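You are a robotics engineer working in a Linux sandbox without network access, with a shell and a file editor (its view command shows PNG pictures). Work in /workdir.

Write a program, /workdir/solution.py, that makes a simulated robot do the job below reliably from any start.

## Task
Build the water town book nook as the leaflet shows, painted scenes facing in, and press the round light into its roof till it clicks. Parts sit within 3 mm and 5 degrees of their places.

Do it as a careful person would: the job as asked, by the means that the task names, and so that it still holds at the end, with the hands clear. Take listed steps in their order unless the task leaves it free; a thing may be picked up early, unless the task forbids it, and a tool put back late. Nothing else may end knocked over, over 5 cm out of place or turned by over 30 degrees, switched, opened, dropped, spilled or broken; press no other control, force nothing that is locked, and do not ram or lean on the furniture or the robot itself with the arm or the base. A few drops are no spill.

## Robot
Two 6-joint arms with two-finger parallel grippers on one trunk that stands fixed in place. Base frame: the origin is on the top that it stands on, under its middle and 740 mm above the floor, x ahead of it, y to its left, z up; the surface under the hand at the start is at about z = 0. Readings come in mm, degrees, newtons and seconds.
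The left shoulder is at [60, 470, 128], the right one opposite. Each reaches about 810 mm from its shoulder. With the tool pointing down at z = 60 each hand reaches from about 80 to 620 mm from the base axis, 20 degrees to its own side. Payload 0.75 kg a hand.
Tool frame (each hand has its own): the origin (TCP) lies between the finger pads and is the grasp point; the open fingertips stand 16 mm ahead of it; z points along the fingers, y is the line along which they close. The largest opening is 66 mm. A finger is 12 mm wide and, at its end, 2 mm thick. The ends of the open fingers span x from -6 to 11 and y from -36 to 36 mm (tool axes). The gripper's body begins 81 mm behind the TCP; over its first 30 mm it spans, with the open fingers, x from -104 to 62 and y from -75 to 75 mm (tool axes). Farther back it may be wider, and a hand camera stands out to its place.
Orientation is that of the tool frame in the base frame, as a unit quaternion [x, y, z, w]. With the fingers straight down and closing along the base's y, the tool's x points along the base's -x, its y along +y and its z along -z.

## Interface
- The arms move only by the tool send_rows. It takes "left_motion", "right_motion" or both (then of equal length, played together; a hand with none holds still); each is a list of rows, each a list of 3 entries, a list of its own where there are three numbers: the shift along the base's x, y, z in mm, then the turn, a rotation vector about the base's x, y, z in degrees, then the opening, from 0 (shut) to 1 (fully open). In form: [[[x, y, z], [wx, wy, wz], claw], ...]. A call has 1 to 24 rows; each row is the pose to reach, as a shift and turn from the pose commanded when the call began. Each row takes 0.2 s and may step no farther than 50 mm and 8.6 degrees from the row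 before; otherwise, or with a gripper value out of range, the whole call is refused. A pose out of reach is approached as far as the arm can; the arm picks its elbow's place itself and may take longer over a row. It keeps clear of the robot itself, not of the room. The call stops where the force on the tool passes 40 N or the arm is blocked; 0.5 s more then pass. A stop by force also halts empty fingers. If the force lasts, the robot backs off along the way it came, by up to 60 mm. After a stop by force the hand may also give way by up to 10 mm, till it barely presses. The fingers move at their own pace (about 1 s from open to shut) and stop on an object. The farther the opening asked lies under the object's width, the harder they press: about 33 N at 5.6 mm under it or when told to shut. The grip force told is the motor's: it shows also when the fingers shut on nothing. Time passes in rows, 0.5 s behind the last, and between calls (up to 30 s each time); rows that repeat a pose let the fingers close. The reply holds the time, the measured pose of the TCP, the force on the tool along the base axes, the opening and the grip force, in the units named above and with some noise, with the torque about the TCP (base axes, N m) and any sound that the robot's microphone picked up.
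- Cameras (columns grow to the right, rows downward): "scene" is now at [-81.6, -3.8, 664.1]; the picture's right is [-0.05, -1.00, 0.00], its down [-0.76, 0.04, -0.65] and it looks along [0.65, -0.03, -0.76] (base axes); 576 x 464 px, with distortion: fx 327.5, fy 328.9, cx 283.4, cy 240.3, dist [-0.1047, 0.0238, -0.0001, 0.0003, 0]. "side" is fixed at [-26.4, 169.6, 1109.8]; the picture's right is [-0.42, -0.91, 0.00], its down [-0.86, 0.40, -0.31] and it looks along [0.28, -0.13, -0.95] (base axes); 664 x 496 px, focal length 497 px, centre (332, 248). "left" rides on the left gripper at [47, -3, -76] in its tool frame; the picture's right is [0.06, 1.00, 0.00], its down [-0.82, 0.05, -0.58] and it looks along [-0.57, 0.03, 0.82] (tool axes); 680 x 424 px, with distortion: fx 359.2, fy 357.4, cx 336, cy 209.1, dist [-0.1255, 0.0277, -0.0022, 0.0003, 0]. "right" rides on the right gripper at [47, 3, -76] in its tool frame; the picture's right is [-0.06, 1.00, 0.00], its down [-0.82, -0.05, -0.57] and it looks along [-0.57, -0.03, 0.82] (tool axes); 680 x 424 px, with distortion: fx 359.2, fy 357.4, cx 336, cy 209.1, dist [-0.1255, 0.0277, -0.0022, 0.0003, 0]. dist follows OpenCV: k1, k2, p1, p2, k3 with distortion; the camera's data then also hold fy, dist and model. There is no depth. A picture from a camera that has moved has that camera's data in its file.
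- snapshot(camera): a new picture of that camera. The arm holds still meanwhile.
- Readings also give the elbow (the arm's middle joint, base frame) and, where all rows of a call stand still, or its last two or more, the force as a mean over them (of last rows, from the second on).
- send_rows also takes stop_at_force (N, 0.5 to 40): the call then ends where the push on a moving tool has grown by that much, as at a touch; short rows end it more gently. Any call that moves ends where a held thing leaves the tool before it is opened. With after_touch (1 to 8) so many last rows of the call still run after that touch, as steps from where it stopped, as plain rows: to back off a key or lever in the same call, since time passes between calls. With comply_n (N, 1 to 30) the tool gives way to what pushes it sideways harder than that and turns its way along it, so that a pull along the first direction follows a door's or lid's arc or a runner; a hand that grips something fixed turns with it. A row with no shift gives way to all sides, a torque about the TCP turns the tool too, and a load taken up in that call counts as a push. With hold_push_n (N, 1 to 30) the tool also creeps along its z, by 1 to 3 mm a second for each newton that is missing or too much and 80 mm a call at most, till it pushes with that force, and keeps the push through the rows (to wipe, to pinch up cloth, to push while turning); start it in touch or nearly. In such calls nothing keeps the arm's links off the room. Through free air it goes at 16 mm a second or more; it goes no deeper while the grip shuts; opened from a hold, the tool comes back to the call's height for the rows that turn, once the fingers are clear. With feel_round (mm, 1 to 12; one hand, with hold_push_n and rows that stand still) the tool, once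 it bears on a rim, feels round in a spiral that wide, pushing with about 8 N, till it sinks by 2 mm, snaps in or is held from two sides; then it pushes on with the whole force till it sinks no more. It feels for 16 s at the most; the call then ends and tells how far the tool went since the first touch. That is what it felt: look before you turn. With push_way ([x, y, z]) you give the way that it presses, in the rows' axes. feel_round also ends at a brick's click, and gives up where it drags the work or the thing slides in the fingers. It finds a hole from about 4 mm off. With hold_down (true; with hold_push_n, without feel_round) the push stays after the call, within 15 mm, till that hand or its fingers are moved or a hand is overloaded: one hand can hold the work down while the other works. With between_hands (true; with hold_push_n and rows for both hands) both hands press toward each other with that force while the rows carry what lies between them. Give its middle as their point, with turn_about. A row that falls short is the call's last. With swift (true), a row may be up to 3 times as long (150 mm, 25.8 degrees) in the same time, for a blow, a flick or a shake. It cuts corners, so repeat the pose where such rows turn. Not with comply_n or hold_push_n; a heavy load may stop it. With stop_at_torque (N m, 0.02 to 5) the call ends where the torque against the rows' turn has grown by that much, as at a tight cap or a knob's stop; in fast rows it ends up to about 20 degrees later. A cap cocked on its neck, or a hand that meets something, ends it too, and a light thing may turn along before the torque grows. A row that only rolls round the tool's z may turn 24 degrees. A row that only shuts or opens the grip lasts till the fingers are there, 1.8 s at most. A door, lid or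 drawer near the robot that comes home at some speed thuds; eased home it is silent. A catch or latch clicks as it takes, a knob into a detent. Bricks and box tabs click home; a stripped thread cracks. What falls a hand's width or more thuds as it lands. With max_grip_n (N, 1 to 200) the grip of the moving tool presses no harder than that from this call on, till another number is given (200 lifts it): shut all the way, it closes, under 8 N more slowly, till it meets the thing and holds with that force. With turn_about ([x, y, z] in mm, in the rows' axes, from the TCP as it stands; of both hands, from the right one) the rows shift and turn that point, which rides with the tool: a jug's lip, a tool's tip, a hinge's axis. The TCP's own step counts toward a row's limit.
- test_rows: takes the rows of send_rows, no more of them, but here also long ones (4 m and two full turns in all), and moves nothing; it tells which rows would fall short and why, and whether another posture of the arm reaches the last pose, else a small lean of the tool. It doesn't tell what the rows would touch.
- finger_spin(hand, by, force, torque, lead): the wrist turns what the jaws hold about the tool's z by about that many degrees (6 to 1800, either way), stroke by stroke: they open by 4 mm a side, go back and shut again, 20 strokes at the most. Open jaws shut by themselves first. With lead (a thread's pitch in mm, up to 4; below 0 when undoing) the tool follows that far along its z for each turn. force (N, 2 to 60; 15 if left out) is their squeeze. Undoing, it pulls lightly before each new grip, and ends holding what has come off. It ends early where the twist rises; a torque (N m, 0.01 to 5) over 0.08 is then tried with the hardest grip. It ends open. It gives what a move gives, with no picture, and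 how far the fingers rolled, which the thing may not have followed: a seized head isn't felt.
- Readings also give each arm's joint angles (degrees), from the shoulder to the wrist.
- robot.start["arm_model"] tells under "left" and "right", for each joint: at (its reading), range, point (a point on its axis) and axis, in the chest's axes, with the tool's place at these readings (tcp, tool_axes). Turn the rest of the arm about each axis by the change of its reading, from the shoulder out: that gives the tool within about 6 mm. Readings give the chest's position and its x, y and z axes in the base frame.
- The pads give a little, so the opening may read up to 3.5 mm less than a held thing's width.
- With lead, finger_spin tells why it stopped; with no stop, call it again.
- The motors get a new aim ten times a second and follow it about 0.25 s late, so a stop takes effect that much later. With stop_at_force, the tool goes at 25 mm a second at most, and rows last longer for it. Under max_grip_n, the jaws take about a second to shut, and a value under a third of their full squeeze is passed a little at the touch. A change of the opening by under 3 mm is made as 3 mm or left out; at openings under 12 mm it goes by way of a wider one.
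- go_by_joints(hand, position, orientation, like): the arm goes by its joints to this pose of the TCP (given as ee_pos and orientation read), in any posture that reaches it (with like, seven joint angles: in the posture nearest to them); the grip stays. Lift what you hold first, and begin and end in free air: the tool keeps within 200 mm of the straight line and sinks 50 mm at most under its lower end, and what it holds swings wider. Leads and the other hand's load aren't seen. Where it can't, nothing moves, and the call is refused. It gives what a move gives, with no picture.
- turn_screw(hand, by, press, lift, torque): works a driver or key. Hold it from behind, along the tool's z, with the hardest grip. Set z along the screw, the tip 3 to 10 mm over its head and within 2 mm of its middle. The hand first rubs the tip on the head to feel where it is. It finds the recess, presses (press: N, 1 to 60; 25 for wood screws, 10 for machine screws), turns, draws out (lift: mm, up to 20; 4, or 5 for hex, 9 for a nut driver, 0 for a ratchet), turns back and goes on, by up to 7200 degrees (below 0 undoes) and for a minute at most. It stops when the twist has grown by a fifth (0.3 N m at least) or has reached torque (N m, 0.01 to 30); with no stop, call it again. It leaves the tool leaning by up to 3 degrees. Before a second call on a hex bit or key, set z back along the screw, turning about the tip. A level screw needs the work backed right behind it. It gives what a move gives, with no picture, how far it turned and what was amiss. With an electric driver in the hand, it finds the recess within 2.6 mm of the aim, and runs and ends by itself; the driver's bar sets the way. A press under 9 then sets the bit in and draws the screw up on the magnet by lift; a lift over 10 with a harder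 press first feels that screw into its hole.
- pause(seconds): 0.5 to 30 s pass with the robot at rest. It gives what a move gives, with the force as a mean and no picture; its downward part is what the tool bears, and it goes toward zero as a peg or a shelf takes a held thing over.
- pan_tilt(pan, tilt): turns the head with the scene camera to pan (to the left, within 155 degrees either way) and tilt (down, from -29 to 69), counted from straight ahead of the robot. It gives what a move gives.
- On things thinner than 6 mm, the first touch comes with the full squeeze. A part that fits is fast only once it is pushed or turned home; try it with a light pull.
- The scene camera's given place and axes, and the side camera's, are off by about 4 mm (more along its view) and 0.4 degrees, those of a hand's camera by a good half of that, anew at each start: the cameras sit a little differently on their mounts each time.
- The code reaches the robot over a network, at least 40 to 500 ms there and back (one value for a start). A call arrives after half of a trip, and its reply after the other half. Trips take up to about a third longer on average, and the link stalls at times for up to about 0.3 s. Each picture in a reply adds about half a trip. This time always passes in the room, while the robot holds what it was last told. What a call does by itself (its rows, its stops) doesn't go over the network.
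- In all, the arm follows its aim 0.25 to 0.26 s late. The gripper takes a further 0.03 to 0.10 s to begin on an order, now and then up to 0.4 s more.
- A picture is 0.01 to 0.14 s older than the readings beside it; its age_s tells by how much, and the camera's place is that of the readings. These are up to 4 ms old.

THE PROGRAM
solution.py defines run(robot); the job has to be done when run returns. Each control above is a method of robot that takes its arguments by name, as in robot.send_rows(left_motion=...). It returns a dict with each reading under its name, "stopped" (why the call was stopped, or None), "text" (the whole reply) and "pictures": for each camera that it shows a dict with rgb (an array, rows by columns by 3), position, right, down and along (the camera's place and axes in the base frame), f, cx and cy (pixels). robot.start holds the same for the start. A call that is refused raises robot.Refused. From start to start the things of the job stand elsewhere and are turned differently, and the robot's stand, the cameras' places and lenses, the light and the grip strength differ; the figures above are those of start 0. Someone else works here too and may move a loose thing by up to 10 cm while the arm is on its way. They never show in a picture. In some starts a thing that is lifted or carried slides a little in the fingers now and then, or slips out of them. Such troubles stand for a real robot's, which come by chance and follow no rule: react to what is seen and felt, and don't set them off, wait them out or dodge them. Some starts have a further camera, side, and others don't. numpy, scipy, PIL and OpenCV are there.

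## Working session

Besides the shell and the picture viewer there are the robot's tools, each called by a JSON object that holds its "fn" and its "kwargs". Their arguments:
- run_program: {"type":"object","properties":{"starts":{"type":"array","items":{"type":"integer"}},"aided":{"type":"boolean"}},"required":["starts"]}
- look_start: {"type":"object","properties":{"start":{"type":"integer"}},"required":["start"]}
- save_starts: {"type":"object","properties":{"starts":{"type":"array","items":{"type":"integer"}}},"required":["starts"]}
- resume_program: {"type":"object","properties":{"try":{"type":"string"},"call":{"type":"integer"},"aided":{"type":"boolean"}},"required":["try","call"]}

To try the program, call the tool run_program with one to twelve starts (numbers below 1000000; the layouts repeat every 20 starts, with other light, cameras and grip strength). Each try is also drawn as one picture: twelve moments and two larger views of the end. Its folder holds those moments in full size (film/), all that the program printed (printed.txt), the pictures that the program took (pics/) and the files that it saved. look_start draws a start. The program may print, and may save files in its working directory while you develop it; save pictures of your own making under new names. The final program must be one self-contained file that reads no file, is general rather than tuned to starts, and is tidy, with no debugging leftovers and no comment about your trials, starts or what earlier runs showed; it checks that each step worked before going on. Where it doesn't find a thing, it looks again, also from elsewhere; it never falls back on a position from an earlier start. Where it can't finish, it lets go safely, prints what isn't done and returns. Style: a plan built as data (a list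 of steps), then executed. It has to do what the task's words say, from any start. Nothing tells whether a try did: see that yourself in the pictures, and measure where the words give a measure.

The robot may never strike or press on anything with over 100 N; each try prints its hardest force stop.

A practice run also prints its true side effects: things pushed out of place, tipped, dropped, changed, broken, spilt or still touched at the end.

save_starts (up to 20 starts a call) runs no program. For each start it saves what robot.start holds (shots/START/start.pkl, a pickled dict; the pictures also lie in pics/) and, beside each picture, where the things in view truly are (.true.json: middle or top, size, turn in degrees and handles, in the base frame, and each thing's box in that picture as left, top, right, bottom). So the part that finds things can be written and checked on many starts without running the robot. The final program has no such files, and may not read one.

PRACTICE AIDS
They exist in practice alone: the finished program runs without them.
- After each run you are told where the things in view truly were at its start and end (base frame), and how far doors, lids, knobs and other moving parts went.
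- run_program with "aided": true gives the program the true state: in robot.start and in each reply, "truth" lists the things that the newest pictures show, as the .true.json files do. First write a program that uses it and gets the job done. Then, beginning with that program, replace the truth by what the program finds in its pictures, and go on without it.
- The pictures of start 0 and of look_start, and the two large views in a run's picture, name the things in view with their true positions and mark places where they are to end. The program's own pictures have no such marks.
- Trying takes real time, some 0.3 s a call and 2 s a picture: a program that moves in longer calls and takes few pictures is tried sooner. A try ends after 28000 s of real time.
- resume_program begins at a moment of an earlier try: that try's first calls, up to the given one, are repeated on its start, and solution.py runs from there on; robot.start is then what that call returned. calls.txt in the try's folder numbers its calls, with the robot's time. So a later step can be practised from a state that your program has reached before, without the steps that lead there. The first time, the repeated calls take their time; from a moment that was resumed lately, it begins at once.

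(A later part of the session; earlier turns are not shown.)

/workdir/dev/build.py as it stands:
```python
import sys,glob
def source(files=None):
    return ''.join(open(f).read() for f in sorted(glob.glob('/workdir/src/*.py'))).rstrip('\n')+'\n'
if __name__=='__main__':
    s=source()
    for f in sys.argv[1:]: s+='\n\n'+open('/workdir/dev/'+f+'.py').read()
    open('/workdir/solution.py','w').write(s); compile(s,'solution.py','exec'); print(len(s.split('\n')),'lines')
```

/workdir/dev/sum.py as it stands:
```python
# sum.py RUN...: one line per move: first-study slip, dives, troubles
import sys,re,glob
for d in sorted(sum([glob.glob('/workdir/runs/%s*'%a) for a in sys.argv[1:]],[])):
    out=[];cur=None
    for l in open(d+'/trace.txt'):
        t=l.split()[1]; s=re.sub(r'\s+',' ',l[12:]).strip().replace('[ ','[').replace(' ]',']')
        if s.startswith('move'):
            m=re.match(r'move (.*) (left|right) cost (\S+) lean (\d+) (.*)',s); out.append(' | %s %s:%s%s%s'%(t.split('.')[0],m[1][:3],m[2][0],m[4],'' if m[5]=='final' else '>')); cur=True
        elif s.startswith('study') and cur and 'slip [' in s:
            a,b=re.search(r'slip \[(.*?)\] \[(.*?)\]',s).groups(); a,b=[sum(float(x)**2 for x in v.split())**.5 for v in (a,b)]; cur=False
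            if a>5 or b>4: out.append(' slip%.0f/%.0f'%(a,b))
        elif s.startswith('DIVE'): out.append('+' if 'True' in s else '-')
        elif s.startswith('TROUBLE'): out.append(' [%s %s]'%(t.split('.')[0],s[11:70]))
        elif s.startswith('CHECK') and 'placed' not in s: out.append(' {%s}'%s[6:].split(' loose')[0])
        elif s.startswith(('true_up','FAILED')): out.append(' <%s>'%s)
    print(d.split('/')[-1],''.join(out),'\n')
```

View /workdir/v/a.png

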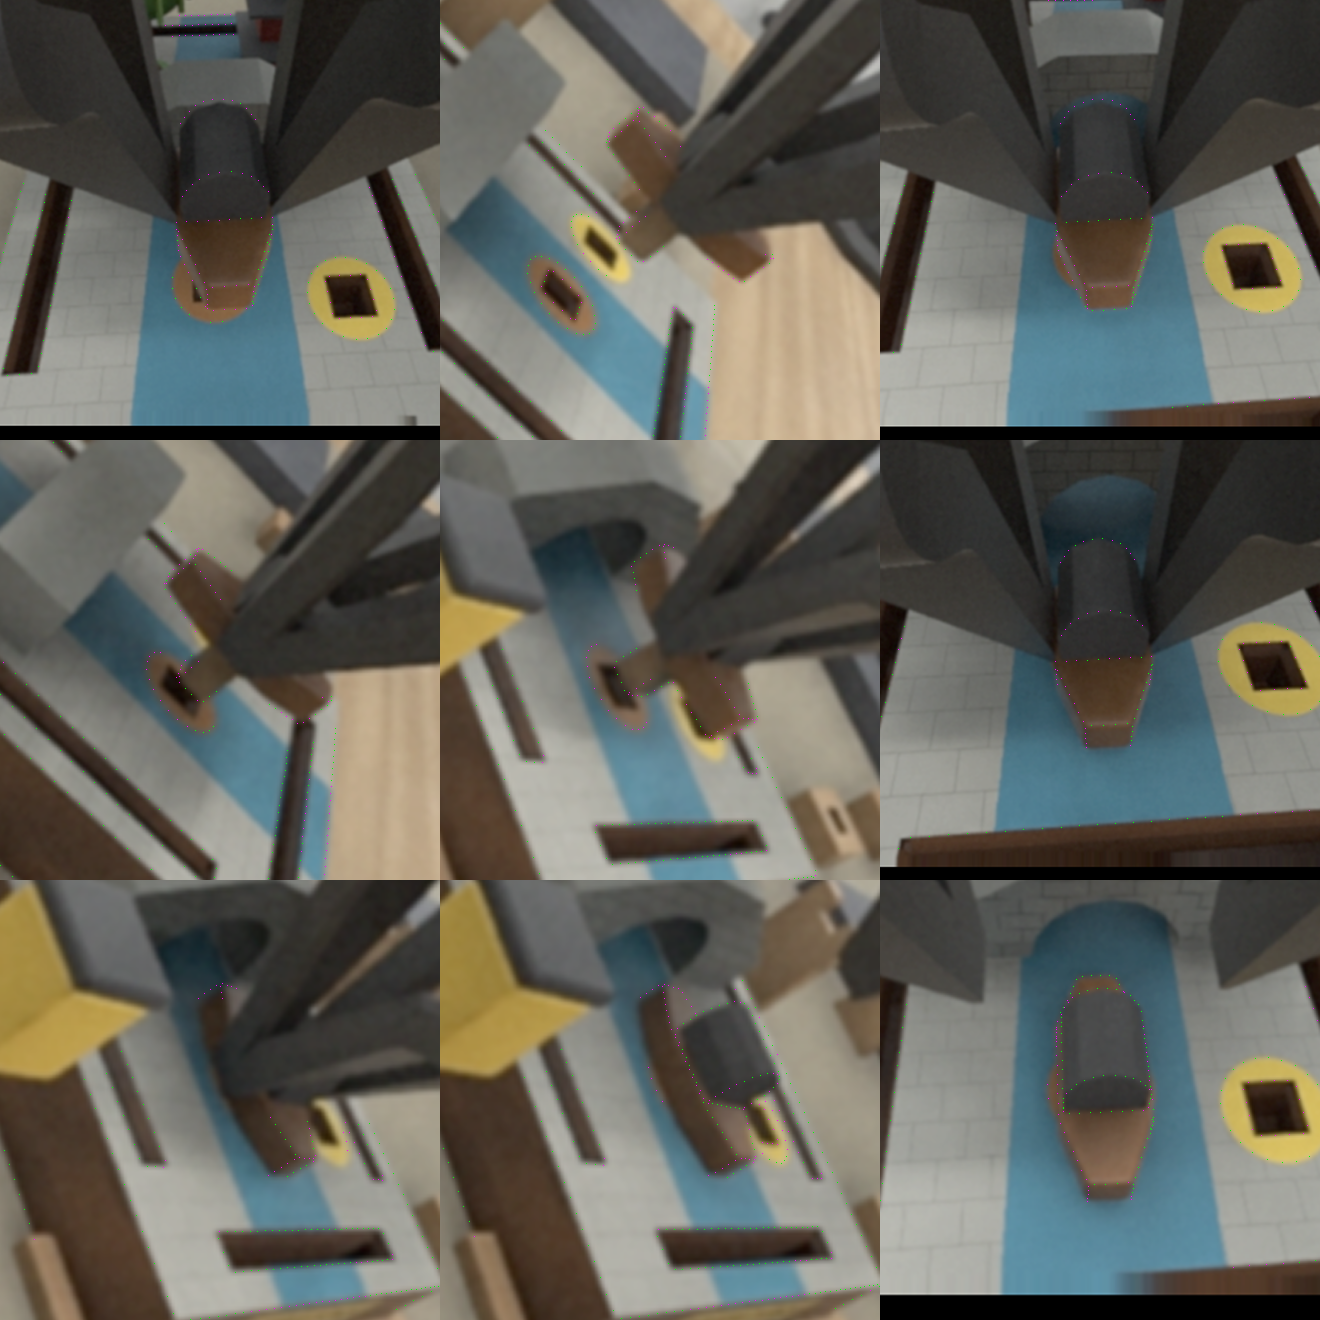

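```bash
cd /workdir && export OMP_NUM_THREADS=1 OPENBLAS_NUM_THREADS=1 && cat src/l_fitting.py src/m_builder.py src/n_plan.py
```

```text
# ------------------------------------------------------------------ putting a held part into its place

class Study:
    """Some parts and the plinth, fitted together to some views. Each part lies at the end of a row of poses."""

    def __init__(self, room, views, links, seats):
        self.plinth, self.seats = room.plinth, seats
        self.links = {**links, room.plinth: [room.plinth.pose]}
        self.links.update({seat: [Unknown(seat.pose, *seat.play)] for seat in seats})
        unknowns = [link for row in self.links.values() for link in row if isinstance(link, Unknown)]
        self.unknowns = list(dict.fromkeys(unknowns + [view.camera for view in views]))
        self.sights = [sight for view in views for sight in self.sights_in(view)]

    def sights_in(self, view):
        return [view.sight(part.shape, links, part.foot) for part, links in self.links.items()]

    def pose(self, part):
        return links_of(self.links[part])[0]

    def fit(self, reaches=(9, 4, 3)):
        fit(self.sights, self.unknowns, reaches)

    def match(self, parts):
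        shapes = [part.foot or part.shape for part in parts]
        return match_of([sight for sight in self.sights if sight.shape in shapes])

    def shows(self, part):
        """Whether a part and what it goes onto were found."""
        return self.match([part]) > 0.33 and self.match([self.plinth] + self.seats) > 0.35

    def seated(self, part):
        return self.shows(part) and part.sits(self.pose(part), self.goal(part))

    def doubts(self, part, views):
        """How far a part's tips would be in doubt, with each of these views added."""
        points = part.tips if len(part.tips) > 1 else circle(12, 0, 2)
        tips = np.repeat(apply(self.pose(part), points), 3, axis=0)
        ways = np.tile(np.diag([1, 1, 0.5]), (len(points), 1))
        slopes = slopes_of(self.links[part], tips, ways, self.unknowns)
        for seat in self.seats:
            slopes -= slopes_of(self.links[seat], tips, ways, self.unknowns) / len(self.seats)
        known, doubts = firmness_of(self.unknowns) + sum(sight.firmness(self.unknowns) for sight in self.sights), []
        for view in views:
            firmness = (block_diag(known, firmness_of([view.camera]))
                        + sum(sight.firmness(self.unknowns + [view.camera]) for sight in self.sights_in(view)))
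            doubts.append(np.trace(slopes @ np.linalg.inv(firmness)[:-6, :-6] @ slopes.T) / len(points))
        return np.sqrt(doubts)

    def goal(self, part):
        """Where a part belongs, shifted as far as the tops of its seats are off their places."""
        def middle(poses):
            tops = np.vstack([apply(pose, seat.top) for seat, pose in zip(self.seats, poses)])
            return (tops.min(0) + tops.max(0)) / 2

        goal = part.goal_near(self.plinth, self.pose(part))
        if not self.seats or part in self.seats:
            return goal
        off = (middle([inv(self.plinth.pose) @ self.pose(seat) for seat in self.seats])
               - middle([seat.place for seat in self.seats]))
        return shift(*self.plinth.pose[:3, :3] @ off) @ goal


class Fitting:
    """One hand puts what it holds into its place, while the other hand's camera watches.

    Heights are those of the part's tips over the mouths of their holes.
    """
    TWISTS = ((0, 4), (-4, 8), (-8, 0))  # tried on a part whose turn is hard to see

    def __init__(self, scout, arm, seats, goal):
        self.scout, self.eyes, self.arm, self.seats, self.goal = scout, scout.eyes, arm, seats, goal
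        self.part, self.helper, self.earlier = arm.load, arm.other, []
        self.weights = np.r_[1, 1, 0.4, np.full(3, max(20, 0.5 * self.part.shape.radius))]

    @property
    def pose(self):
        return self.arm.pose @ self.arm.hold

    @property
    def height(self):
        return self.part.misses(self.pose, self.goal)[:, 2].max() - self.part.depth

    def tool(self, height, aside=0.0, twist=0.0):
        offset = aside * self.scout.plinth.pose[:3, :2] @ self.part.aside + (self.part.depth + height) * UP
        return shift(*offset) @ self.goal @ turn("z", twist) @ inv(self.arm.hold)

    def settle(self, height, aside=0.0, twist=0.0, within=0.8, tries=4):
        tip = apply(self.arm.hold, self.part.tip)
        self.arm.settle(self.tool(height, aside, twist), tip, self.weights, within, tries, free=height > 0)

    def bear(self, newtons):
        self.arm.bear(apply(self.pose, self.part.tip), newtons)

    def study(self, views, give=1.0):
        """The first of the views is the holding hand's own."""
        slip = Unknown(np.eye(4), give * np.array([2, 1, 2]), give * np.array([1.2, 4, 1]))
        roll = [Unknown(np.eye(4), 0.01, (0.01, 0.01, 8))] * bool(self.part.foot)
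        return Study(self.scout.room, views, {self.part: views[0].tool + [slip, self.arm.hold] + roll}, self.seats)

    def post_helper(self, known=()):
        """Brings the helper's camera to where it adds most to the views that are known."""
        arm, helper, part, tool = self.arm, self.helper, self.part, self.tool(-self.part.depth)
        later = [thing for pose in (tool, tool @ APPROACH[-1]) for thing in arm.body(arm.solve(pose))]
        target = apply(self.goal, part.tip) + (part.depth + part.shape.radius / 5) * UP
        postures = viewpoints(helper, target, (110 + part.shape.radius / 2, 300), (10, 65), helper.margin() + 3, 8000,
                              self.scout.room.obstacles(helper) + later)[:70]
        views = self.eyes.imagine(helper, postures)
        doubts = self.study(self.eyes.imagine(arm, arm.joints[None]) + list(known)).doubts(part, views)
        novelty = novelty_costs(np.reshape([view.camera.pose[:3, 3] for view in views], (-1, 3)), self.earlier)
        helper.claw = 1.0
        self.scout.go_to_one(helper, postures, 3 * np.log(doubts) + novelty / 4 + effort(helper.joints, postures) / 2000)

    def sight(self, twice=False, give=1.0):
        """Measures how the part stands and where it has to go: by one view of the helper, or by two."""
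        self.arm.wait()
        views = [self.eyes.take(self.helper.hand)]
        if twice:
            self.earlier += views
            self.post_helper(views)
            views.append(self.eyes.take(self.helper.hand))
        study = self.study([self.eyes.take(self.arm.hand)] + views, give)
        study.fit((9, 4, 3) if give < 2 else (22, 10, 4, 3))
        if not study.shows(self.part):
            raise Trouble(f"the cameras do not make out the held {self.part.name}")
        pose = study.pose(self.part)
        if self.part.foot:
            was = heading(inv(pose) @ self.pose)
            pose = self.eyes.roll(self.part, pose @ turn("z", was), views, 8 if twice else 3)
        self.arm.hold, self.goal = inv(self.arm.pose) @ pose, study.goal(self.part)

    def dive(self, twist):
        """Lowers the part with a light push. Lifts it again unless it goes in, and tells which."""
        self.settle(2, 0.06, twist)
        self.settle(-3, 0, twist, tries=1)
        self.bear(6)
        if -4.5 < self.height < -1.5:
            self.bear(8)
        if self.height < -4.5:
            self.settle(-self.part.depth, 0, twist, tries=2)
            self.bear(7)
            self.sight()
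            if self.part.is_in(self.pose, self.goal):
                return True
        self.arm.glide(shift(z=6 - self.part.misses(self.pose, self.goal)[:, 2].min() + self.part.depth) @ self.arm.pose, 4)
        return False

    def enter(self):
        self.arm.travel(self.arm.solve(self.tool(20, 1)))
        self.post_helper()
        self.sight(give=2.5)
        self.settle(8, 1, within=1.5)
        if any(self.part.aside):
            self.settle(5, 0.3, within=1.2)
        for twists in self.TWISTS:
            self.settle(4, 0.1, within=1.2)
            self.sight(twice=True)
            if any(self.dive(twist if self.part.foot else 0) for twist in twists):
                return
        raise Trouble(f"the {self.part.name} does not go in")

    def run(self):
        """Leaves the part home and upright, with no strain in the arm."""
        if not self.part.is_in(self.pose, self.goal):
            self.enter()
        for newtons in (8, 12, 16):
            if self.height > 2 - self.part.depth:
                self.bear(newtons)
        if self.part.clips:
            middle = apply(self.arm.hold, self.part.shape.middle + 25 * UP)
            self.arm.settle(self.tool(-self.part.depth), middle, np.array([1, 1, 0.2, 70, 70, 40]), 0.9, 3, free=False)
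        self.bear(0)


# ------------------------------------------------------------------ taking, placing and mending

REACHING = np.array([1, 1, 1, 30, 30, 30])  # how much each way of missing counts when the hand reaches for a thing


class Builder(Scout):
    """Takes the parts and puts them in their places."""

    def __init__(self, robot):
        super().__init__(robot)
        self.move = self.origin = None

    def is_in(self, part, pose):
        return part.is_in(pose, part.goal_near(self.plinth, pose))

    # Looking

    def locate(self, part, views, mm=5, degrees=5):
        """Finds a part near where it was, as the hand whose views these are will meet it."""
        middle, tilt = apply(part.pose, part.shape.middle), 1 if is_upright(part.pose) else degrees
        unknown = Unknown(shift(*middle), (mm, mm, 2.5), (tilt, tilt, degrees))
        links = [unknown, shift(*-middle) @ part.pose]
        sights = [view.sight(part.shape, links) for view in views]
        fit(sights, [unknown], (24, 12, 5, 3) if mm > 2 else (8, 4, 3))
        if match_of(sights) < part.there:
            part.state = "lost"
            raise Trouble(f"the {part.name} is not where it was")
        pose = links_of(links)[0]
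        part.pose = pose @ turn("z", heading(inv(pose) @ part.pose)) if part.foot else pose

    def find_again(self, part):
        """Looks for a part where it last was, and then all over the table."""
        views, last = [], part.pose
        if last is not None:
            inside = self.is_in(part, last)
            part.pose = part.goal_near(self.plinth, last) if inside else self.room.put_down(part.shape, last)
            around = apply(part.pose, part.shape.middle)
            arm = self.nearest_arm(around)
            for _ in range(3):
                with contextlib.suppress(Trouble):
                    views.append(self.look_over(arm, around, views))
            match, pose, _ = self.eyes.measure(part, part.pose, views, 3, 3)
            part.pose = None
            if match > part.sure + 0.07 * (not inside):
                part.found_at(pose)
        self.find([part], views + [self.eyes.take("scene")])
        if part.pose is None:
            part.pose = last
            raise Trouble(f"the {part.name} is not to be found")

    def read_roll(self, part):
        """Looks at the peg of a round part, to see how that is turned."""
        foot, views = part.pose[:3, 3], []
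        arm = self.nearest_arm(foot)
        for _ in range(2):
            postures = viewpoints(arm, foot, (140, 230), (25, 80), arm.margin() + 3, 6000)
            eyes = (arm.tool(postures) @ arm.calibration.mount())[:, :3, 3]
            costs = unit(eyes - foot) @ part.pose[:3, 2] + np.linalg.norm(eyes - foot, axis=1) / 150
            costs += [3 * (1 - self.in_sight(eye, foot + circle(7, 0, 4), [part]).mean()) for eye in eyes]
            self.go_to_one(arm, postures, costs + novelty_costs(eyes, views) / 2)
            views.append(self.eyes.take(arm.hand))
        self.locate(part, views[:1])
        self.locate(part, views, 2, 2)
        part.pose = self.eyes.roll(part, part.pose, views, 90)

    def look_round(self, target, distances):
        """A view from each hand."""
        views = []
        for arm in self.arms:
            self.park(arm.other)
            views.append(self.look_over(arm, target, views, distances))
        return views

    def judge(self, study, part):
        """Notes a part as placed, loose or lost, by what a study shows."""
        part.state = "placed" if study.seated(part) else "loose" if study.shows(part) else "lost"
        if part.state != "lost":
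            part.pose = study.goal(part) if part.state == "placed" and part.clips else study.pose(part)

    def check(self, part, seats):
        """Looks whether a part sits in its place: from where both hands are and, in doubt, from other sides."""
        def studied(views):
            study = Study(self.room, views, {part: [part.pose, Unknown(np.eye(4), (1.5, 1.5, 4), 2)]}, seats)
            study.fit((14, 6, 3, 3))
            return study

        self.move.arm.wait()
        study = studied([self.eyes.take(arm.hand) for arm in self.arms])
        if not study.seated(part):
            study = studied(self.look_round(apply(part.pose, part.shape.middle), part.shape.radius + np.array([90, 190])))
        self.judge(study, part)

    def inspect(self, panels):
        """Looks from both sides whether the placed panels still stand upright."""
        views = self.look_round(apply(self.plinth.pose, (PANEL_TOP - 30) * UP), (190, 300))
        study = Study(self.room, views, {}, [part for part in self.room.parts.values()
                                             if part.clips and self.is_in(part, part.pose)])
        study.fit((16, 8, 4, 3))
        for panel in panels:
            self.judge(study, panel)

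    # Handling

    def plan_move(self, part):
        for arm in self.arms:
            self.park(arm)
        inside = self.is_in(part, part.pose)
        if not inside:
            part.pose = self.room.put_down(part.shape, part.pose, 0)
        goals = [part.goal_near(self.plinth, part.pose)] if inside else part.goals(self.plinth)
        move = best_move(self.room, part, part.grips, goals, [])
        for dear, count, spare in ((6, 50, 24), (14, 150, 12)):
            if move is None or move.cost > dear:
                spots = [] if part.clips or inside else free_spots(self.room, part, count)
                move = best_move(self.room, part, [replace(grip, spare=spare) for grip in part.grips], goals, spots)
        if move is None:
            raise Trouble(f"no hand can take the {part.name} where it lies")
        return move

    def take(self, part):
        """Takes a part, and lifts it unless it stands in its holes already."""
        inside = self.is_in(part, part.pose)
        if part.foot and not inside:
            self.read_roll(part)
        move, planned = self.plan_move(part), part.pose
        arm = move.arm
        arm.claw = move.grip.wide / FULL_OPENING
        arm.travel(arm.solve(planned @ move.tool @ APPROACH[-1]))
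        views = [self.eyes.take(arm.hand)]
        self.locate(part, views)
        if not np.all(np.less(gap(planned @ move.tool, part.pose @ move.tool), (14, 10))):
            raise Trouble(f"the {part.name} lies otherwise than it seemed")
        arm.glide(part.pose @ move.tool @ APPROACH[2])
        arm.wait()
        self.locate(part, views + [self.eyes.take(arm.hand)], 2, 2)
        arm.settle(part.pose @ move.tool @ APPROACH[1], np.zeros(3), REACHING, 1.5, 2)
        arm.settle(part.pose @ move.tool, np.zeros(3), REACHING, 1.1, 3)
        arm.open_to(0)
        arm.stay()
        if not move.grip.fills(arm.opening):
            arm.open_to(move.grip.wide)
            part.state = "lost"
            raise Trouble(f"the fingers have missed the {part.name}")
        arm.load, arm.hold, part.state, part.handled = part, inv(arm.pose) @ part.pose, "held", True
        self.move, self.origin = move, part.pose
        if inside:
            move.target = part.pose @ inv(planned) @ move.target
        else:
            arm.glide(shift(z=LIFT) @ arm.pose, 6)

    def let_go(self):
        arm, part = self.move.arm, self.move.arm.load
        opening = roomiest(arm, self.move.grip)
        part.pose, part.state, arm.load = arm.pose @ arm.hold, "loose", None
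        arm.open_to(opening)
        arm.glide(arm.pose @ APPROACH[-1], 7)

    def lay_down(self, target):
        """Leaves the held part on a free spot."""
        arm, weights = self.move.arm, np.array([0.3, 0.3, 1, 50, 50, 20])
        self.park(arm.other)
        arm.travel(arm.solve(shift(z=28) @ target @ inv(arm.hold)))
        arm.settle(shift(z=7) @ target @ inv(arm.hold), np.zeros(3), weights, 1.2, 3)
        arm.settle(shift(z=1) @ target @ inv(arm.hold), np.zeros(3), weights, 1.2, 1, free=False)
        for newtons in (3, 0):
            arm.bear(apply(arm.pose @ arm.hold, arm.load.shape.middle), newtons)
        self.let_go()

    def press(self, part):
        """Presses on the rim of a round part with both fingertips, harder and harder till it clicks."""
        arm, lean = self.move.arm, frame((self.move.target @ self.move.tool)[:3, :3])
        tip = np.array([PAD_MIDDLE - 5 * np.clip(6 * lean[2, 0], -1, 1), 0, FINGER_TIP])

        def tool(height):
            return shift(*apply(part.pose, part.top).mean(0) + height * UP) @ lean @ shift(*-tip)

        arm.claw = (self.move.grip.width - 15) / FULL_OPENING
        arm.travel(arm.solve(tool(8) @ APPROACH[2]))
        self.locate(part, [self.eyes.take(arm.hand)], 2, 2)
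        for height, tries in ((8, 2), (3, 4), (-1, 1)):
            arm.settle(tool(height), tip, REACHING, 1, tries, free=height > 0)
        for newtons in (6, 11, 16, 21, 26, 32):
            if not self.room.clicked:
                arm.bear(apply(arm.pose, tip), newtons)
        arm.bear(apply(arm.pose, tip), 0)
        arm.glide(arm.pose @ APPROACH[-1], 7)

    # One step of the plan

    def recover(self):
        """Brings the arms clear of things after a mishap, and notes a part that has left the fingers."""
        for arm in self.arms:
            part = arm.load
            with contextlib.suppress(Trouble):
                if part:
                    arm.stay()
                if part and (self.is_in(part, arm.pose @ arm.hold) or not self.move.grip.fills(arm.opening)):
                    self.let_go()
                    part.state = "lost"
                if arm.clearance(arm.joints[None], self.room.obstacles(arm), 15)[0] < 12:
                    arm.glide(shift(z=LIFT) @ arm.pose if arm.load else arm.pose @ APPROACH[-1], 7)
            if arm.adrift:
                with contextlib.suppress(Trouble):
                    arm.restart()

    def advance(self, step):
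        """Takes a part on from the state that it is in."""
        part, seats = self.room.parts[step.part], [self.room.parts[name] for name in step.onto]
        panels = [seat for seat in seats if seat.clips]
        if part.state == "lost":
            self.find_again(part)
        if part.state == "held" and panels:
            self.lay_down(self.origin)
        if part.state == "loose" and panels and not self.is_in(part, part.pose):
            self.inspect(panels)
            for panel in panels:
                self.do(Step(panel.name), 2)
        if part.state == "loose":
            self.take(part)
        if part.state == "held" and not self.move.final:
            self.lay_down(self.move.target)
        if part.state == "held":
            Fitting(self, self.move.arm, seats, self.move.target).run()
            self.let_go()
            self.check(part, seats)
        if step.clicks and not self.room.clicked and self.is_in(part, part.pose):
            self.press(part)
            self.check(part, seats)

    def do(self, step, tries=7):
        """Tells whether a step is done, after as many tries as it takes."""
        part = self.room.parts[step.part]
        self.room.clicked = False
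        for _ in range(tries):
            if part.state == "placed" and (self.room.clicked or not step.clicks):
                return True
            try:
                self.advance(step)
            except Trouble as trouble:
                print(f"{step.part}: {trouble}")
                self.recover()
        return part.state in ("placed", "loose") and self.is_in(part, part.pose) and self.room.clicked >= step.clicks

    def finish(self):
        """Puts back what a hand still holds, and takes both hands away."""
        self.recover()
        if any(arm.load for arm in self.arms):
            with contextlib.suppress(Trouble):
                self.lay_down(self.origin)
        for arm in self.arms:
            with contextlib.suppress(Trouble):
                self.park(arm)


# ------------------------------------------------------------------ the plan

@dataclass
class Step:
    part: str
    onto: tuple = ()  # what it rests on, if not the plinth
    clicks: bool = False  # whether it has to be pressed till it clicks


PLAN = [
    Step("tree"),
    Step("pagoda"),
    Step("bridge"),
    Step("boat"),
    Step("lamp"),
    Step("sky"),
    Step("green wall"),
    Step("red wall"),
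    Step("gate"),
    Step("beam", onto=("green wall", "red wall")),
    Step("roof", onto=("sky", "green wall", "red wall", "gate")),
    Step("light", onto=("roof",), clicks=True),
]


def run(robot):
    builder, to_do = Builder(robot), list(PLAN)
    try:
        builder.survey()
        while to_do and builder.do(to_do[0]):
            to_do.pop(0)
    except Trouble as trouble:
        print(trouble)
    builder.finish()
    print("Not done: " + ", ".join(step.part for step in to_do) if to_do else "The book nook is built.")
```

```bash
cd /workdir && export OMP_NUM_THREADS=1 OPENBLAS_NUM_THREADS=1 && (time timeout 550 python dev/mock.py 18 11 2>&1 | tail -30)
```

```text
18 tre:l100> tre:l40(-169,49)(-65,37) pag:r20(127,49)(151,42) bri:r10(64,30)(162,37) boa:l75> boa:l60> boa:l10(-48,34)(-113,34) lam:r20(76,43)(114,27) sky:l30(-132,60)(-50,39) gre:l10(-105,46)(-146,48) red:r10(32,64)(126,42) gat:l20(-133,55)(-172,52) bea:r20(144,47)(54,28) roo:r10(109,28)(57,20) lig:l30(-82,47)(-44,27) | clock 1189 calls 397 pics 169 cpu 39
11 tre:l100> tre:r50(76,54)(125,27) pag:l30(-75,59)(-49,64) bri:r10(73,39)(161,27) boa:l10(-65,32)(-98,20) lam:r20(103,39)(58,35) sky:l30(-147,53)(-73,33) gre:l10(-91,60)(-132,42) red:r10(63,57)(135,33) gat:l20(-171,60)(-119,37) bea:r10(48,35)(126,29) roo:r10(100,30)(38,25) lig:l30(-78,37)(-75,52) | clock 1130 calls 370 pics 165 cpu 33
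real	1m12.361s
user	1m11.535s
sys	0m1.821s
```

```bash
cd /workdir && export OMP_NUM_THREADS=1 OPENBLAS_NUM_THREADS=1 && python dev/build.py rec trace e2 && rm -rf src_013 && cp -r src src_013 && python -c "import ast;ast.parse(open('solution.py').read())" && wc solution.py; df -h /workdir | tail -1; free -m
```

```text
2365 lines
  2364  14091 119091 solution.py
/dev/vda        252G  4.9G   77G   6% /
               total        used        free      shared  buff/cache   available
Mem:            3984         392        3182          13         642        3592
Swap:              0           0           0
```

{"fn": "run_program", "kwargs": {"starts": [204,218,211,217,219,208,201,216], "aided": true}}

```text
start 204: the program ran to its end; ended at 1772 s after 737 calls; force stops 0; side effects: none; picture: runs/013_start204/film.png
truly, at the start (base frame, mm): red pagoda middle [300.0, 402.0, 59.0], turned -81.0 degrees; willow tree middle [605.0, 204.0, 18.0], turned 175.0 degrees; lamp post middle [255.0, 200.0, 48.0], turned -90.0 degrees; canal boat middle [264.0, 303.0, 28.0], turned -109.0 degrees; arched bridge middle [223.0, -94.0, 28.0], turned -175.0 degrees; night sky panel middle [475.0, 200.0, 91.0], turned -90.0 degrees; moon gate panel middle [475.0, 350.0, 91.0], turned -90.0 degrees; green side wall middle [350.0, 450.0, 91.0], turned -90.0 degrees; red side wall middle [360.0, -320.0, 91.0], turned 90.0 degrees; lantern beam middle [361.0, -364.0, 22.0], turned 3.0 degrees; nook roof middle [393.0, -191.0, 23.0], turned -61.0 degrees; round light middle [412.0, 396.0, 22.0], turned 170.0 degrees; nook plinth middle [320.0, 65.0, 20.0], turned -90.0 degrees; nook kit board middle [360.0, 65.0, 28.0], turned -90.0 degrees; book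 nook leaflet middle [625.0, -135.0, 133.0], turned -90.0 degrees
truly, at the end (base frame, mm): red pagoda middle [371.0, 38.0, 67.0], turned 91.0 degrees; willow tree middle [366.0, 91.0, 65.0], turned 0.0 degrees; lamp post middle [273.0, 34.0, 56.0], turned -180.0 degrees; canal boat middle [279.0, 69.0, 36.0], turned 90.0 degrees; arched bridge middle [323.0, 65.0, 40.0], turned 90.0 degrees; night sky panel middle [397.0, 65.0, 99.0], turned -90.0 degrees; moon gate panel middle [241.0, 65.0, 99.0], turned -90.0 degrees; green side wall middle [319.0, 115.0, 99.0], turned -90.0 degrees; red side wall middle [319.0, 14.0, 99.0], turned 90.0 degrees; lantern beam middle [319.0, 64.0, 159.0], turned -90.0 degrees; nook roof middle [318.0, 65.0, 185.0], turned -90.0 degrees; round light middle [318.0, 65.0, 198.0], turned -129.0 degrees
CHECK sky loose [0.  0.1 0.4] [ 0.  -2.8 -0.1]
gate: the cameras do not make out the held gate
beam: the beam is not where it was
calls 738 clock 1771.4 cpu 97

start 218: the program ran to its end; ended at 1422 s after 762 calls; force stops 1, the hardest at 54 N; side effects: none; picture: runs/013_start218/film.png
truly, at the start (base frame, mm): red pagoda middle [484.0, -19.0, 59.0], turned -20.0 degrees; willow tree middle [334.0, 125.0, 27.0], turned -124.0 degrees; lamp post middle [255.0, 100.0, 48.0], turned -90.0 degrees; canal boat middle [256.0, 401.0, 10.0], turned -69.0 degrees; arched bridge middle [171.0, -165.0, 23.0], turned -73.0 degrees; night sky panel middle [475.0, 100.0, 91.0], turned -90.0 degrees; moon gate panel middle [475.0, 250.0, 91.0], turned -90.0 degrees; green side wall middle [350.0, 350.0, 91.0], turned -90.0 degrees; red side wall middle [360.0, -420.0, 91.0], turned 90.0 degrees; lantern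 beam middle [371.0, -176.0, 31.0], turned 70.0 degrees; nook roof middle [330.0, -325.0, 23.0], turned -90.0 degrees; round light middle [370.0, 269.0, 22.0], turned 105.0 degrees; nook plinth middle [320.0, -35.0, 20.0], turned -90.0 degrees; nook kit board middle [360.0, -35.0, 28.0], turned -90.0 degrees; book nook leaflet middle [625.0, -235.0, 133.0], turned -90.0 degrees
truly, at the end (base frame, mm): red pagoda middle [372.0, -62.0, 67.0], turned -90.0 degrees; willow tree middle [367.0, -9.0, 65.0], turned 90.0 degrees; lamp post middle [273.0, -66.0, 56.0], turned 180.0 degrees; canal boat middle [256.0, 401.0, 10.0], turned -69.0 degrees; arched bridge middle [324.0, -35.0, 40.0], turned -90.0 degrees; night sky panel middle [397.0, -35.0, 99.0], turned -90.0 degrees; moon gate panel middle [241.0, -34.0, 99.0], turned -90.0 degrees; green side wall middle [319.0, 15.0, 99.0], turned -90.0 degrees; red side wall middle [319.0, -85.0, 99.0], turned 90.0 degrees; lantern beam middle [319.0, -35.0, 159.0], turned 90.0 degrees; nook roof middle [318.0, -34.0, 185.0], turned -90.0 degrees; round light middle [318.0, -34.0, 198.0], turned -31.0 degrees; book nook leaflet middle [625.0, -235.0, 133.0], turned -90.0 degrees
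boat: the fingers have missed the boat
boat: the left arm does not reach that far
boat: the left arm cannot go straight there
boat: the left arm cannot go straight there
boat: the left arm cannot go straight there
boat: the left arm does not reach that far
boat: the left arm cannot go straight there
FAILED boat
lamp: the left arm stopped: stopped in row 21 (left hand): the force on the tool passed its limit at 54 N (the readings are from after the stop); the commanded pose is now the measured one
calls 763 clock 1422.3 cpu 98

start 211: the program ran to its end; ended at 2219 s after 1095 calls; force stops 0; side effects: none; picture: runs/013_start211/film.png
truly, at the start (base frame, mm): red pagoda middle [398.0, 160.0, 59.0], turned 135.0 degrees; willow tree middle [481.0, 344.0, 27.0], turned -130.0 degrees; lamp post middle [255.0, 100.0, 48.0], turned -90.0 degrees; canal boat middle [233.0, 264.0, 28.0], turned 135.0 degrees; arched bridge middle [170.0, -153.0, 23.0], turned 22.0 degrees; night sky panel middle [475.0, 100.0, 91.0], turned -90.0 degrees; moon gate panel middle [475.0, 250.0, 91.0], turned -90.0 degrees; green side wall middle [350.0, 350.0, 91.0], turned -90.0 degrees; red side wall middle [360.0, -420.0, 91.0], turned 90.0 degrees; lantern beam middle [406.0, -179.0, 31.0], turned 111.0 degrees; nook roof middle [330.0, -325.0, 23.0], turned -90.0 degrees; round light middle [424.0, 278.0, 22.0], turned 81.0 degrees; nook plinth middle [320.0, -35.0, 20.0], turned -90.0 degrees; nook kit board middle [360.0, -35.0, 28.0], turned -90.0 degrees; book nook leaflet middle [625.0, -235.0, 133.0], turned -90.0 degrees
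truly, at the end (base frame, mm): red pagoda middle [373.0, -61.0, 67.0], turned 0.0 degrees; willow tree middle [368.0, -8.0, 65.0], turned 90.0 degrees; lamp post middle [274.0, -65.0, 56.0], turned 179.0 degrees; canal boat middle [280.0, -30.0, 36.0], turned 91.0 degrees; arched bridge middle [324.0, -34.0, 40.0], turned 90.0 degrees; night sky panel middle [398.0, -34.0, 99.0], turned -90.0 degrees; moon gate panel middle [242.0, -34.0, 99.0], turned -90.0 degrees; green side wall middle [320.0, 15.0, 99.0], turned -90.0 degrees; red side wall middle [320.0, -84.0, 99.0], turned 90.0 degrees; lantern beam middle [320.0, -35.0, 159.0], turned 90.0 degrees; nook roof middle [319.0, -34.0, 185.0], turned -90.0 degrees; round light middle [319.0, -34.0, 198.0], turned -42.0 degrees; book nook leaflet middle [625.0, -235.0, 133.0], turned -90.0 degrees
tree: the cameras do not make out the held tree
CHECK tree lost [-0.7 -3.3  9.2] [ 0.8 -0.1  1.2]
CHECK tree lost [-0.5  0.6  2. ] [  1.  -0. -33.]
CHECK tree lost [0.4 1.2 3.6] [  0.2   0.4 -30.1]
CHECK tree lost [-2.3  0.7  8.2] [-0.8 -0.8 -1. ]
CHECK tree lost [-1.3  0.9  2.1] [ 3.2 -1.  27.6]
FAILED tree
CHECK sky loose [0.1 0.2 0. ] [-0.1  2.7  0.1]
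roof: the roof is not where it was
roof: the right arm stopped: stopped in row 5 (right hand): the held thing left the tool; the commanded pose is now the measured one
roof: the cameras do not make out the held roof
calls 1096 clock 2219.4 cpu 124

start 217: the program ran to its end; ended at 1487 s after 724 calls; force stops 0; side effects: none; picture: runs/013_start217/film.png
truly, at the start (base frame, mm): red pagoda middle [312.0, 59.0, 59.0], turned -176.0 degrees; willow tree middle [424.0, 81.0, 27.0], turned -160.0 degrees; lamp post middle [255.0, 100.0, 48.0], turned -90.0 degrees; canal boat middle [241.0, 223.0, 28.0], turned 97.0 degrees; arched bridge middle [231.0, -177.0, 32.0], turned 95.0 degrees; night sky panel middle [475.0, 100.0, 91.0], turned -90.0 degrees; moon gate panel middle [475.0, 250.0, 91.0], turned -90.0 degrees; green side wall middle [350.0, 350.0, 91.0], turned -90.0 degrees; red side wall middle [360.0, -420.0, 91.0], turned 90.0 degrees; lantern beam middle [489.0, -213.0, 31.0], turned 74.0 degrees; nook roof middle [330.0, -325.0, 23.0], turned -90.0 degrees; round light middle [326.0, 293.0, 22.0], turned 40.0 degrees; nook plinth middle [320.0, -35.0, 20.0], turned -90.0 degrees; nook kit board middle [360.0, -35.0, 28.0], turned -90.0 degrees; book nook leaflet middle [625.0, -235.0, 133.0], turned -90.0 degrees
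truly, at the end (base frame, mm): red pagoda middle [371.0, -62.0, 67.0], turned -180.0 degrees; willow tree middle [366.0, -9.0, 65.0], turned -1.0 degrees; lamp post middle [273.0, -66.0, 56.0], turned 180.0 degrees; canal boat middle [279.0, -31.0, 36.0], turned -90.0 degrees; arched bridge middle [323.0, -35.0, 40.0], turned 90.0 degrees; night sky panel middle [397.0, -35.0, 99.0], turned -90.0 degrees; moon gate panel middle [241.0, -35.0, 99.0], turned -90.0 degrees; green side wall middle [319.0, 15.0, 99.0], turned -90.0 degrees; red side wall middle [319.0, -85.0, 99.0], turned 90.0 degrees; lantern beam middle [319.0, -35.0, 159.0], turned 90.0 degrees; nook roof middle [319.0, -34.0, 185.0], turned -90.0 degrees; round light middle [319.0, -34.0, 198.0], turned 114.0 degrees; book nook leaflet middle [625.0, -235.0, 133.0], turned -90.0 degrees
CHECK sky loose [0.  0.3 0.1] [-0.1  2.4  0.1]
calls 725 clock 1486.5 cpu 81

start 219: the program ran to its end; ended at 1593 s after 729 calls; force stops 0; side effects: none; picture: runs/013_start219/film.png
truly, at the start (base frame, mm): red pagoda middle [399.0, 95.0, 59.0], turned 70.0 degrees; willow tree middle [399.0, 162.0, 27.0], turned -78.0 degrees; lamp post middle [255.0, 100.0, 48.0], turned -90.0 degrees; canal boat middle [227.0, 206.0, 28.0], turned -141.0 degrees; arched bridge middle [286.0, -151.0, 32.0], turned 75.0 degrees; night sky panel middle [475.0, 100.0, 91.0], turned -90.0 degrees; moon gate panel middle [475.0, 250.0, 91.0], turned -90.0 degrees; green side wall middle [350.0, 350.0, 91.0], turned -90.0 degrees; red side wall middle [360.0, -420.0, 91.0], turned 90.0 degrees; lantern beam middle [442.0, -131.0, 31.0], turned -177.0 degrees; nook roof middle [330.0, -325.0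, 23.0], turned -90.0 degrees; round light middle [477.0, 393.0, 20.0], turned -151.0 degrees; nook plinth middle [320.0, -35.0, 20.0], turned -90.0 degrees; nook kit board middle [360.0, -35.0, 28.0], turned -90.0 degrees; book nook leaflet middle [625.0, -235.0, 133.0], turned -90.0 degrees
truly, at the end (base frame, mm): red pagoda middle [372.0, -62.0, 67.0], turned -1.0 degrees; willow tree middle [367.0, -9.0, 65.0], turned 90.0 degrees; lamp post middle [273.0, -66.0, 56.0], turned 179.0 degrees; canal boat middle [279.0, -31.0, 36.0], turned 90.0 degrees; arched bridge middle [324.0, -35.0, 40.0], turned 90.0 degrees; night sky panel middle [397.0, -35.0, 99.0], turned -90.0 degrees; moon gate panel middle [242.0, -35.0, 99.0], turned -90.0 degrees; green side wall middle [319.0, 16.0, 99.0], turned -90.0 degrees; red side wall middle [319.0, -85.0, 99.0], turned 90.0 degrees; lantern beam middle [319.0, -34.0, 159.0], turned 90.0 degrees; nook roof middle [318.0, -34.0, 185.0], turned -90.0 degrees; round light middle [318.0, -34.0, 198.0], turned 48.0 degrees; book nook leaflet middle [625.0, -235.0, 133.0], turned -90.0 degrees
CHECK gate loose [ 0.2  0.3 -0.1] [ 0.  -2.6 -0.1]
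roof: the roof is not where it was
calls 730 clock 1592.9 cpu 85

start 208: the program ran to its end; ended at 1580 s after 752 calls; force stops 0; side effects: none; picture: runs/013_start208/film.png
truly, at the start (base frame, mm): red pagoda middle [368.0, 129.0, 59.0], turned -70.0 degrees; willow tree middle [398.0, 266.0, 27.0], turned -167.0 degrees; lamp post middle [255.0, 150.0, 48.0], turned -90.0 degrees; canal boat middle [203.0, 345.0, 19.0], turned -180.0 degrees; arched bridge middle [203.0, -182.0, 28.0], turned -7.0 degrees; night sky panel middle [475.0, 150.0, 91.0], turned -90.0 degrees; moon gate panel middle [475.0, 300.0, 91.0], turned -90.0 degrees; green side wall middle [350.0, 400.0, 91.0], turned -90.0 degrees; red side wall middle [360.0, -370.0, 91.0], turned 90.0 degrees; lantern beam middle [340.0, -460.0, 22.0], turned -30.0 degrees; nook roof middle [330.0, -275.0, 23.0], turned -90.0 degrees; round light middle [321.0, 285.0, 22.0], turned -36.0 degrees; nook plinth middle [320.0, 15.0, 20.0], turned -90.0 degrees; nook kit board middle [360.0, 15.0, 28.0], turned -90.0 degrees; book nook leaflet middle [625.0, -185.0, 133.0], turned -90.0 degrees
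truly, at the end (base frame, mm): red pagoda middle [371.0, -11.0, 67.0], turned 180.0 degrees; willow tree middle [366.0, 42.0, 65.0], turned 180.0 degrees; lamp post middle [273.0, -15.0, 56.0], turned -180.0 degrees; canal boat middle [279.0, 20.0, 36.0], turned 90.0 degrees; arched bridge middle [323.0, 16.0, 40.0], turned -90.0 degrees; night sky panel middle [397.0, 16.0, 99.0], turned -90.0 degrees; moon gate panel middle [241.0, 16.0, 99.0], turned -90.0 degrees; green side wall middle [319.0, 66.0, 99.0], turned -90.0 degrees; red side wall middle [319.0, -34.0, 99.0], turned 90.0 degrees; lantern beam middle [319.0, 16.0, 159.0], turned -90.0 degrees; nook roof middle [320.0, 17.0, 185.0], turned -90.0 degrees; round light middle [320.0, 17.0, 198.0], turned -154.0 degrees; book nook leaflet middle [625.0, -185.0, 133.0], turned -90.0 degrees
CHECK sky loose [0.1 0.3 0. ] [-0.1  2.2 -0.1]
calls 753 clock 1580.1 cpu 86

start 201: the program ran to its end; ended at 1845 s after 812 calls; force stops 0; side effects: none; picture: runs/013_start201/film.png
truly, at the start (base frame, mm): red pagoda middle [392.0, 271.0, 59.0], turned -80.0 degrees; willow tree middle [613.0, 444.0, 18.0], turned 24.0 degrees; lamp post middle [255.0, 100.0, 48.0], turned -90.0 degrees; canal boat middle [201.0, 322.0, 19.0], turned -156.0 degrees; arched bridge middle [227.0, -195.0, 28.0], turned -174.0 degrees; night sky panel middle [475.0, 100.0, 91.0], turned -90.0 degrees; moon gate panel middle [475.0, 250.0, 91.0], turned -90.0 degrees; green side wall middle [350.0, 350.0, 91.0], turned -90.0 degrees; red side wall middle [360.0, -420.0, 91.0], turned 90.0 degrees; lantern beam middle [463.0, -193.0, 31.0], turned -145.0 degrees; nook roof middle [330.0, -325.0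, 23.0], turned -90.0 degrees; round light middle [319.0, 294.0, 22.0], turned 174.0 degrees; nook plinth middle [320.0, -35.0, 20.0], turned -90.0 degrees; nook kit board middle [360.0, -35.0, 28.0], turned -90.0 degrees; book nook leaflet middle [625.0, -235.0, 133.0], turned -90.0 degrees
truly, at the end (base frame, mm): red pagoda middle [371.0, -61.0, 67.0], turned 179.0 degrees; willow tree middle [366.0, -8.0, 65.0], turned 0.0 degrees; lamp post middle [273.0, -65.0, 56.0], turned 180.0 degrees; canal boat middle [279.0, -30.0, 36.0], turned 90.0 degrees; arched bridge middle [323.0, -34.0, 40.0], turned 90.0 degrees; night sky panel middle [397.0, -34.0, 99.0], turned -90.0 degrees; moon gate panel middle [241.0, -34.0, 99.0], turned -90.0 degrees; green side wall middle [319.0, 16.0, 99.0], turned -90.0 degrees; red side wall middle [319.0, -84.0, 99.0], turned 90.0 degrees; lantern beam middle [319.0, -34.0, 159.0], turned -90.0 degrees; nook roof middle [318.0, -34.0, 185.0], turned -90.0 degrees; round light middle [318.0, -34.0, 198.0], turned 42.0 degrees; book nook leaflet middle [625.0, -235.0, 133.0], turned -90.0 degrees
CHECK sky loose [-0.1  0.   0.1] [0.1 2.5 0.1]
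CHECK sky loose [-6.1  4.4  1.5] [-1.5  2.1 -0.1]
calls 813 clock 1845.2 cpu 96

start 216: the program ran to its end; ended at 1738 s after 882 calls; force stops 0; side effects: none; picture: runs/013_start216/film.png
truly, at the start (base frame, mm): red pagoda middle [518.0, 267.0, 50.0], turned -126.0 degrees; willow tree middle [355.0, 313.0, 27.0], turned 95.0 degrees; lamp post middle [255.0, 200.0, 48.0], turned -90.0 degrees; canal boat middle [189.0, 251.0, 9.0], turned -21.0 degrees; arched bridge middle [219.0, -100.0, 32.0], turned 75.0 degrees; night sky panel middle [475.0, 200.0, 91.0], turned -90.0 degrees; moon gate panel middle [475.0, 350.0, 91.0], turned -90.0 degrees; green side wall middle [350.0, 450.0, 91.0], turned -90.0 degrees; red side wall middle [360.0, -320.0, 91.0], turned 90.0 degrees; lantern beam middle [342.0, -373.0, 22.0], turned 2.0 degrees; nook roof middle [330.0, -225.0, 23.0], turned -90.0 degrees; round light middle [388.0, 221.0, 22.0], turned 158.0 degrees; nook plinth middle [320.0, 65.0, 20.0], turned -90.0 degrees; nook kit board middle [360.0, 65.0, 28.0], turned -90.0 degrees; book nook leaflet middle [625.0, -132.0, 133.0], turned -90.0 degrees
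truly, at the end (base frame, mm): red pagoda middle [371.0, 39.0, 67.0], turned 0.0 degrees; willow tree middle [366.0, 92.0, 65.0], turned 88.0 degrees; lamp post middle [273.0, 35.0, 56.0], turned -180.0 degrees; canal boat middle [279.0, 69.0, 36.0], turned 90.0 degrees; arched bridge middle [323.0, 66.0, 40.0], turned -90.0 degrees; night sky panel middle [397.0, 66.0, 99.0], turned -90.0 degrees; moon gate panel middle [241.0, 66.0, 99.0], turned -90.0 degrees; green side wall middle [319.0, 116.0, 99.0], turned -90.0 degrees; red side wall middle [319.0, 16.0, 99.0], turned 90.0 degrees; lantern beam middle [319.0, 66.0, 159.0], turned -90.0 degrees; nook roof middle [319.0, 66.0, 185.0], turned -90.0 degrees; round light middle [319.0, 66.0, 198.0], turned -81.0 degrees
boat: the cameras do not make out the held boat
CHECK sky loose [4.5 0.7 4.1] [ 0.7 -2.3  0.1]
CHECK sky loose [-0.   0.1  0.1] [-0.   2.1  0.1]
calls 883 clock 1737.8 cpu 105
```

```bash
cd /workdir && export OMP_NUM_THREADS=1 OPENBLAS_NUM_THREADS=1; ls runs/013_start218 | head -30; cat dev/tr.sh; python dev/sum.py 013_start2* 2>&1 | cut -c1-400 | head -20
```

```text
calls.txt
film
film.png
log.pkl
o001.jpg
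o002.jpg
o003.jpg
o004.jpg
o005.jpg
o006.jpg
o007.jpg
o008.jpg
o009.jpg
o010.jpg
o011.jpg
o012.jpg
o013.jpg
o014.jpg
o015.jpg
o016.jpg
o017.jpg
o018.jpg
o019.jpg
o020.jpg
o021.jpg
o022.jpg
o023.jpg
o024.jpg
o025.jpg
o026.jpg
#!/bin/bash
# tr.sh run fromclock toclock [steer]  : filtered trace
awk -v a=$2 -v b=$3 '$2>=a && $2<=b' /workdir/runs/$1/trace.txt | if [ -z "$4" ]; then grep -v "steer\|open \|  advance\|   take\|let_go\|  insert\|helper doubts"; else cat; fi | sed 's/  */ /g; s/\[ /[/g; s/ \]/]/g' | cut -c1-170
013_start201  | 283 tre:l70+ | 393 pag:l30+ | 509 bri:r10 slip10/1+ | 619 boa:l30+ | 733 lam:r20+ | 839 sky:l30+ | 941 gre:l10+ | 1036 red:r10-+ | 1143 gat:l20+ | 1269 bea:r10+ {sky} | 1377 sky:r20 {sky} | 1456 sky:r20--+ | 1624 roo:r10+ | 1715 lig:l20+ 

013_start204  | 288 tre:l60+ | 391 pag:l10+ | 507 bri:r20+ | 628 boa:l0+ | 734 lam:l0+ | 837 sky:l10-+ {sky} | 975 sky:l10 | 1016 gre:l10+ | 1112 red:r30+ | 1218 gat:l10 [1265 run the cameras do not make out the held gate]+ | 1372 bea:r30 [1376 locate the beam is not where it was] | 1423 bea:r30+ | 1545 roo:r30+ | 1644 lig:l10+ 

013_start208  | 246 tre:l90> | 336 tre:l40 slip5/3+ | 429 pag:l20+ | 540 bri:r10+ | 629 boa:l10+ | 720 lam:l10+ | 808 sky:l20+ | 909 gre:l10-+ | 1000 red:r10-+ | 1087 gat:l10+ | 1207 bea:r20+ {sky} | 1318 sky:l30 | 1374 roo:r20+ | 1463 lig:l10+ 

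013_start211  | 189 tre:l100> | 263 tre:r40 slip5/3 [329 dive the cameras do not make out the held tree] | 361 tre:r10 {tree lost [-0.7 -3.3 9.2] [0.8 -0.1 1.2]} | 498 tre:r10 {tree lost [-0.5 0.6 2.] [1. -0. -33.]} | 586 tre:r10 {tree lost [0.4 1.2 3.6] [0.2 0.4 -30.1]} | 664 tre:r10 {tree lost [-2.3 0.7 8.2] [-0.8 -0.8 -1.]} | 742 tre:r10 {tree lost [-1.3 0.9 2.1] [3.2 -1. 27.6]} <FAILED tree> |

013_start216  | 242 tre:l100> | 317 tre:l60 slip2/5+ | 406 pag:l40+ | 501 bri:l10+ | 599 boa:l60> | 656 boa:l0 [719 dive the cameras do not make out the held boat] | 750 boa:l0 | 788 lam:l0+ | 883 sky:l10--+ {sky} | 1019 sky:l10 slip6/1+ | 1113 gre:l10+ | 1193 red:r20-+ | 1280 gat:l10+ | 1391 bea:r30+ {sky} | 1496 sky:l10 | 1552 roo:r30+ | 1637 lig:l10+ 

013_start217  | 229 tre:l40 slip6/4+ | 333 pag:r20+ | 421 bri:r10+ | 513 boa:l10+ | 610 lam:r20+ | 704 sky:l30+ | 800 gre:l10+ | 894 red:r10-+ | 981 gat:l20+ | 1094 bea:r10+ {sky} | 1209 sky:r20 | 1283 roo:r10+ | 1374 lig:l20+ 

013_start218  | 201 tre:l90> | 277 tre:l40 slip3/13-+ | 373 pag:r20+ | 468 bri:r10+ | 538 boa:l60> [567 take the fingers have missed the boat] | 582 boa:l60> [592 steer the left arm does not reach that far] | 596 boa:l60> [601 take the left arm cannot go straight there] | 604 boa:l55> [607 take the left arm cannot go straight there] | 609 boa:l60> [612 take the left arm cannot go straight there] |

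013_start219  | 232 tre:l50+ | 336 pag:l30+ | 452 bri:r10+ | 536 boa:l10+ | 624 lam:r20+ | 722 sky:l30+ | 829 gre:l10+ | 916 red:r10+ | 1012 gat:l20+ {gate} | 1128 gat:r10 | 1191 bea:r10 slip6/1+ | 1307 roo:r10 [1317 locate the roof is not where it was] | 1375 roo:r10+ | 1465 lig:l30+ 
```

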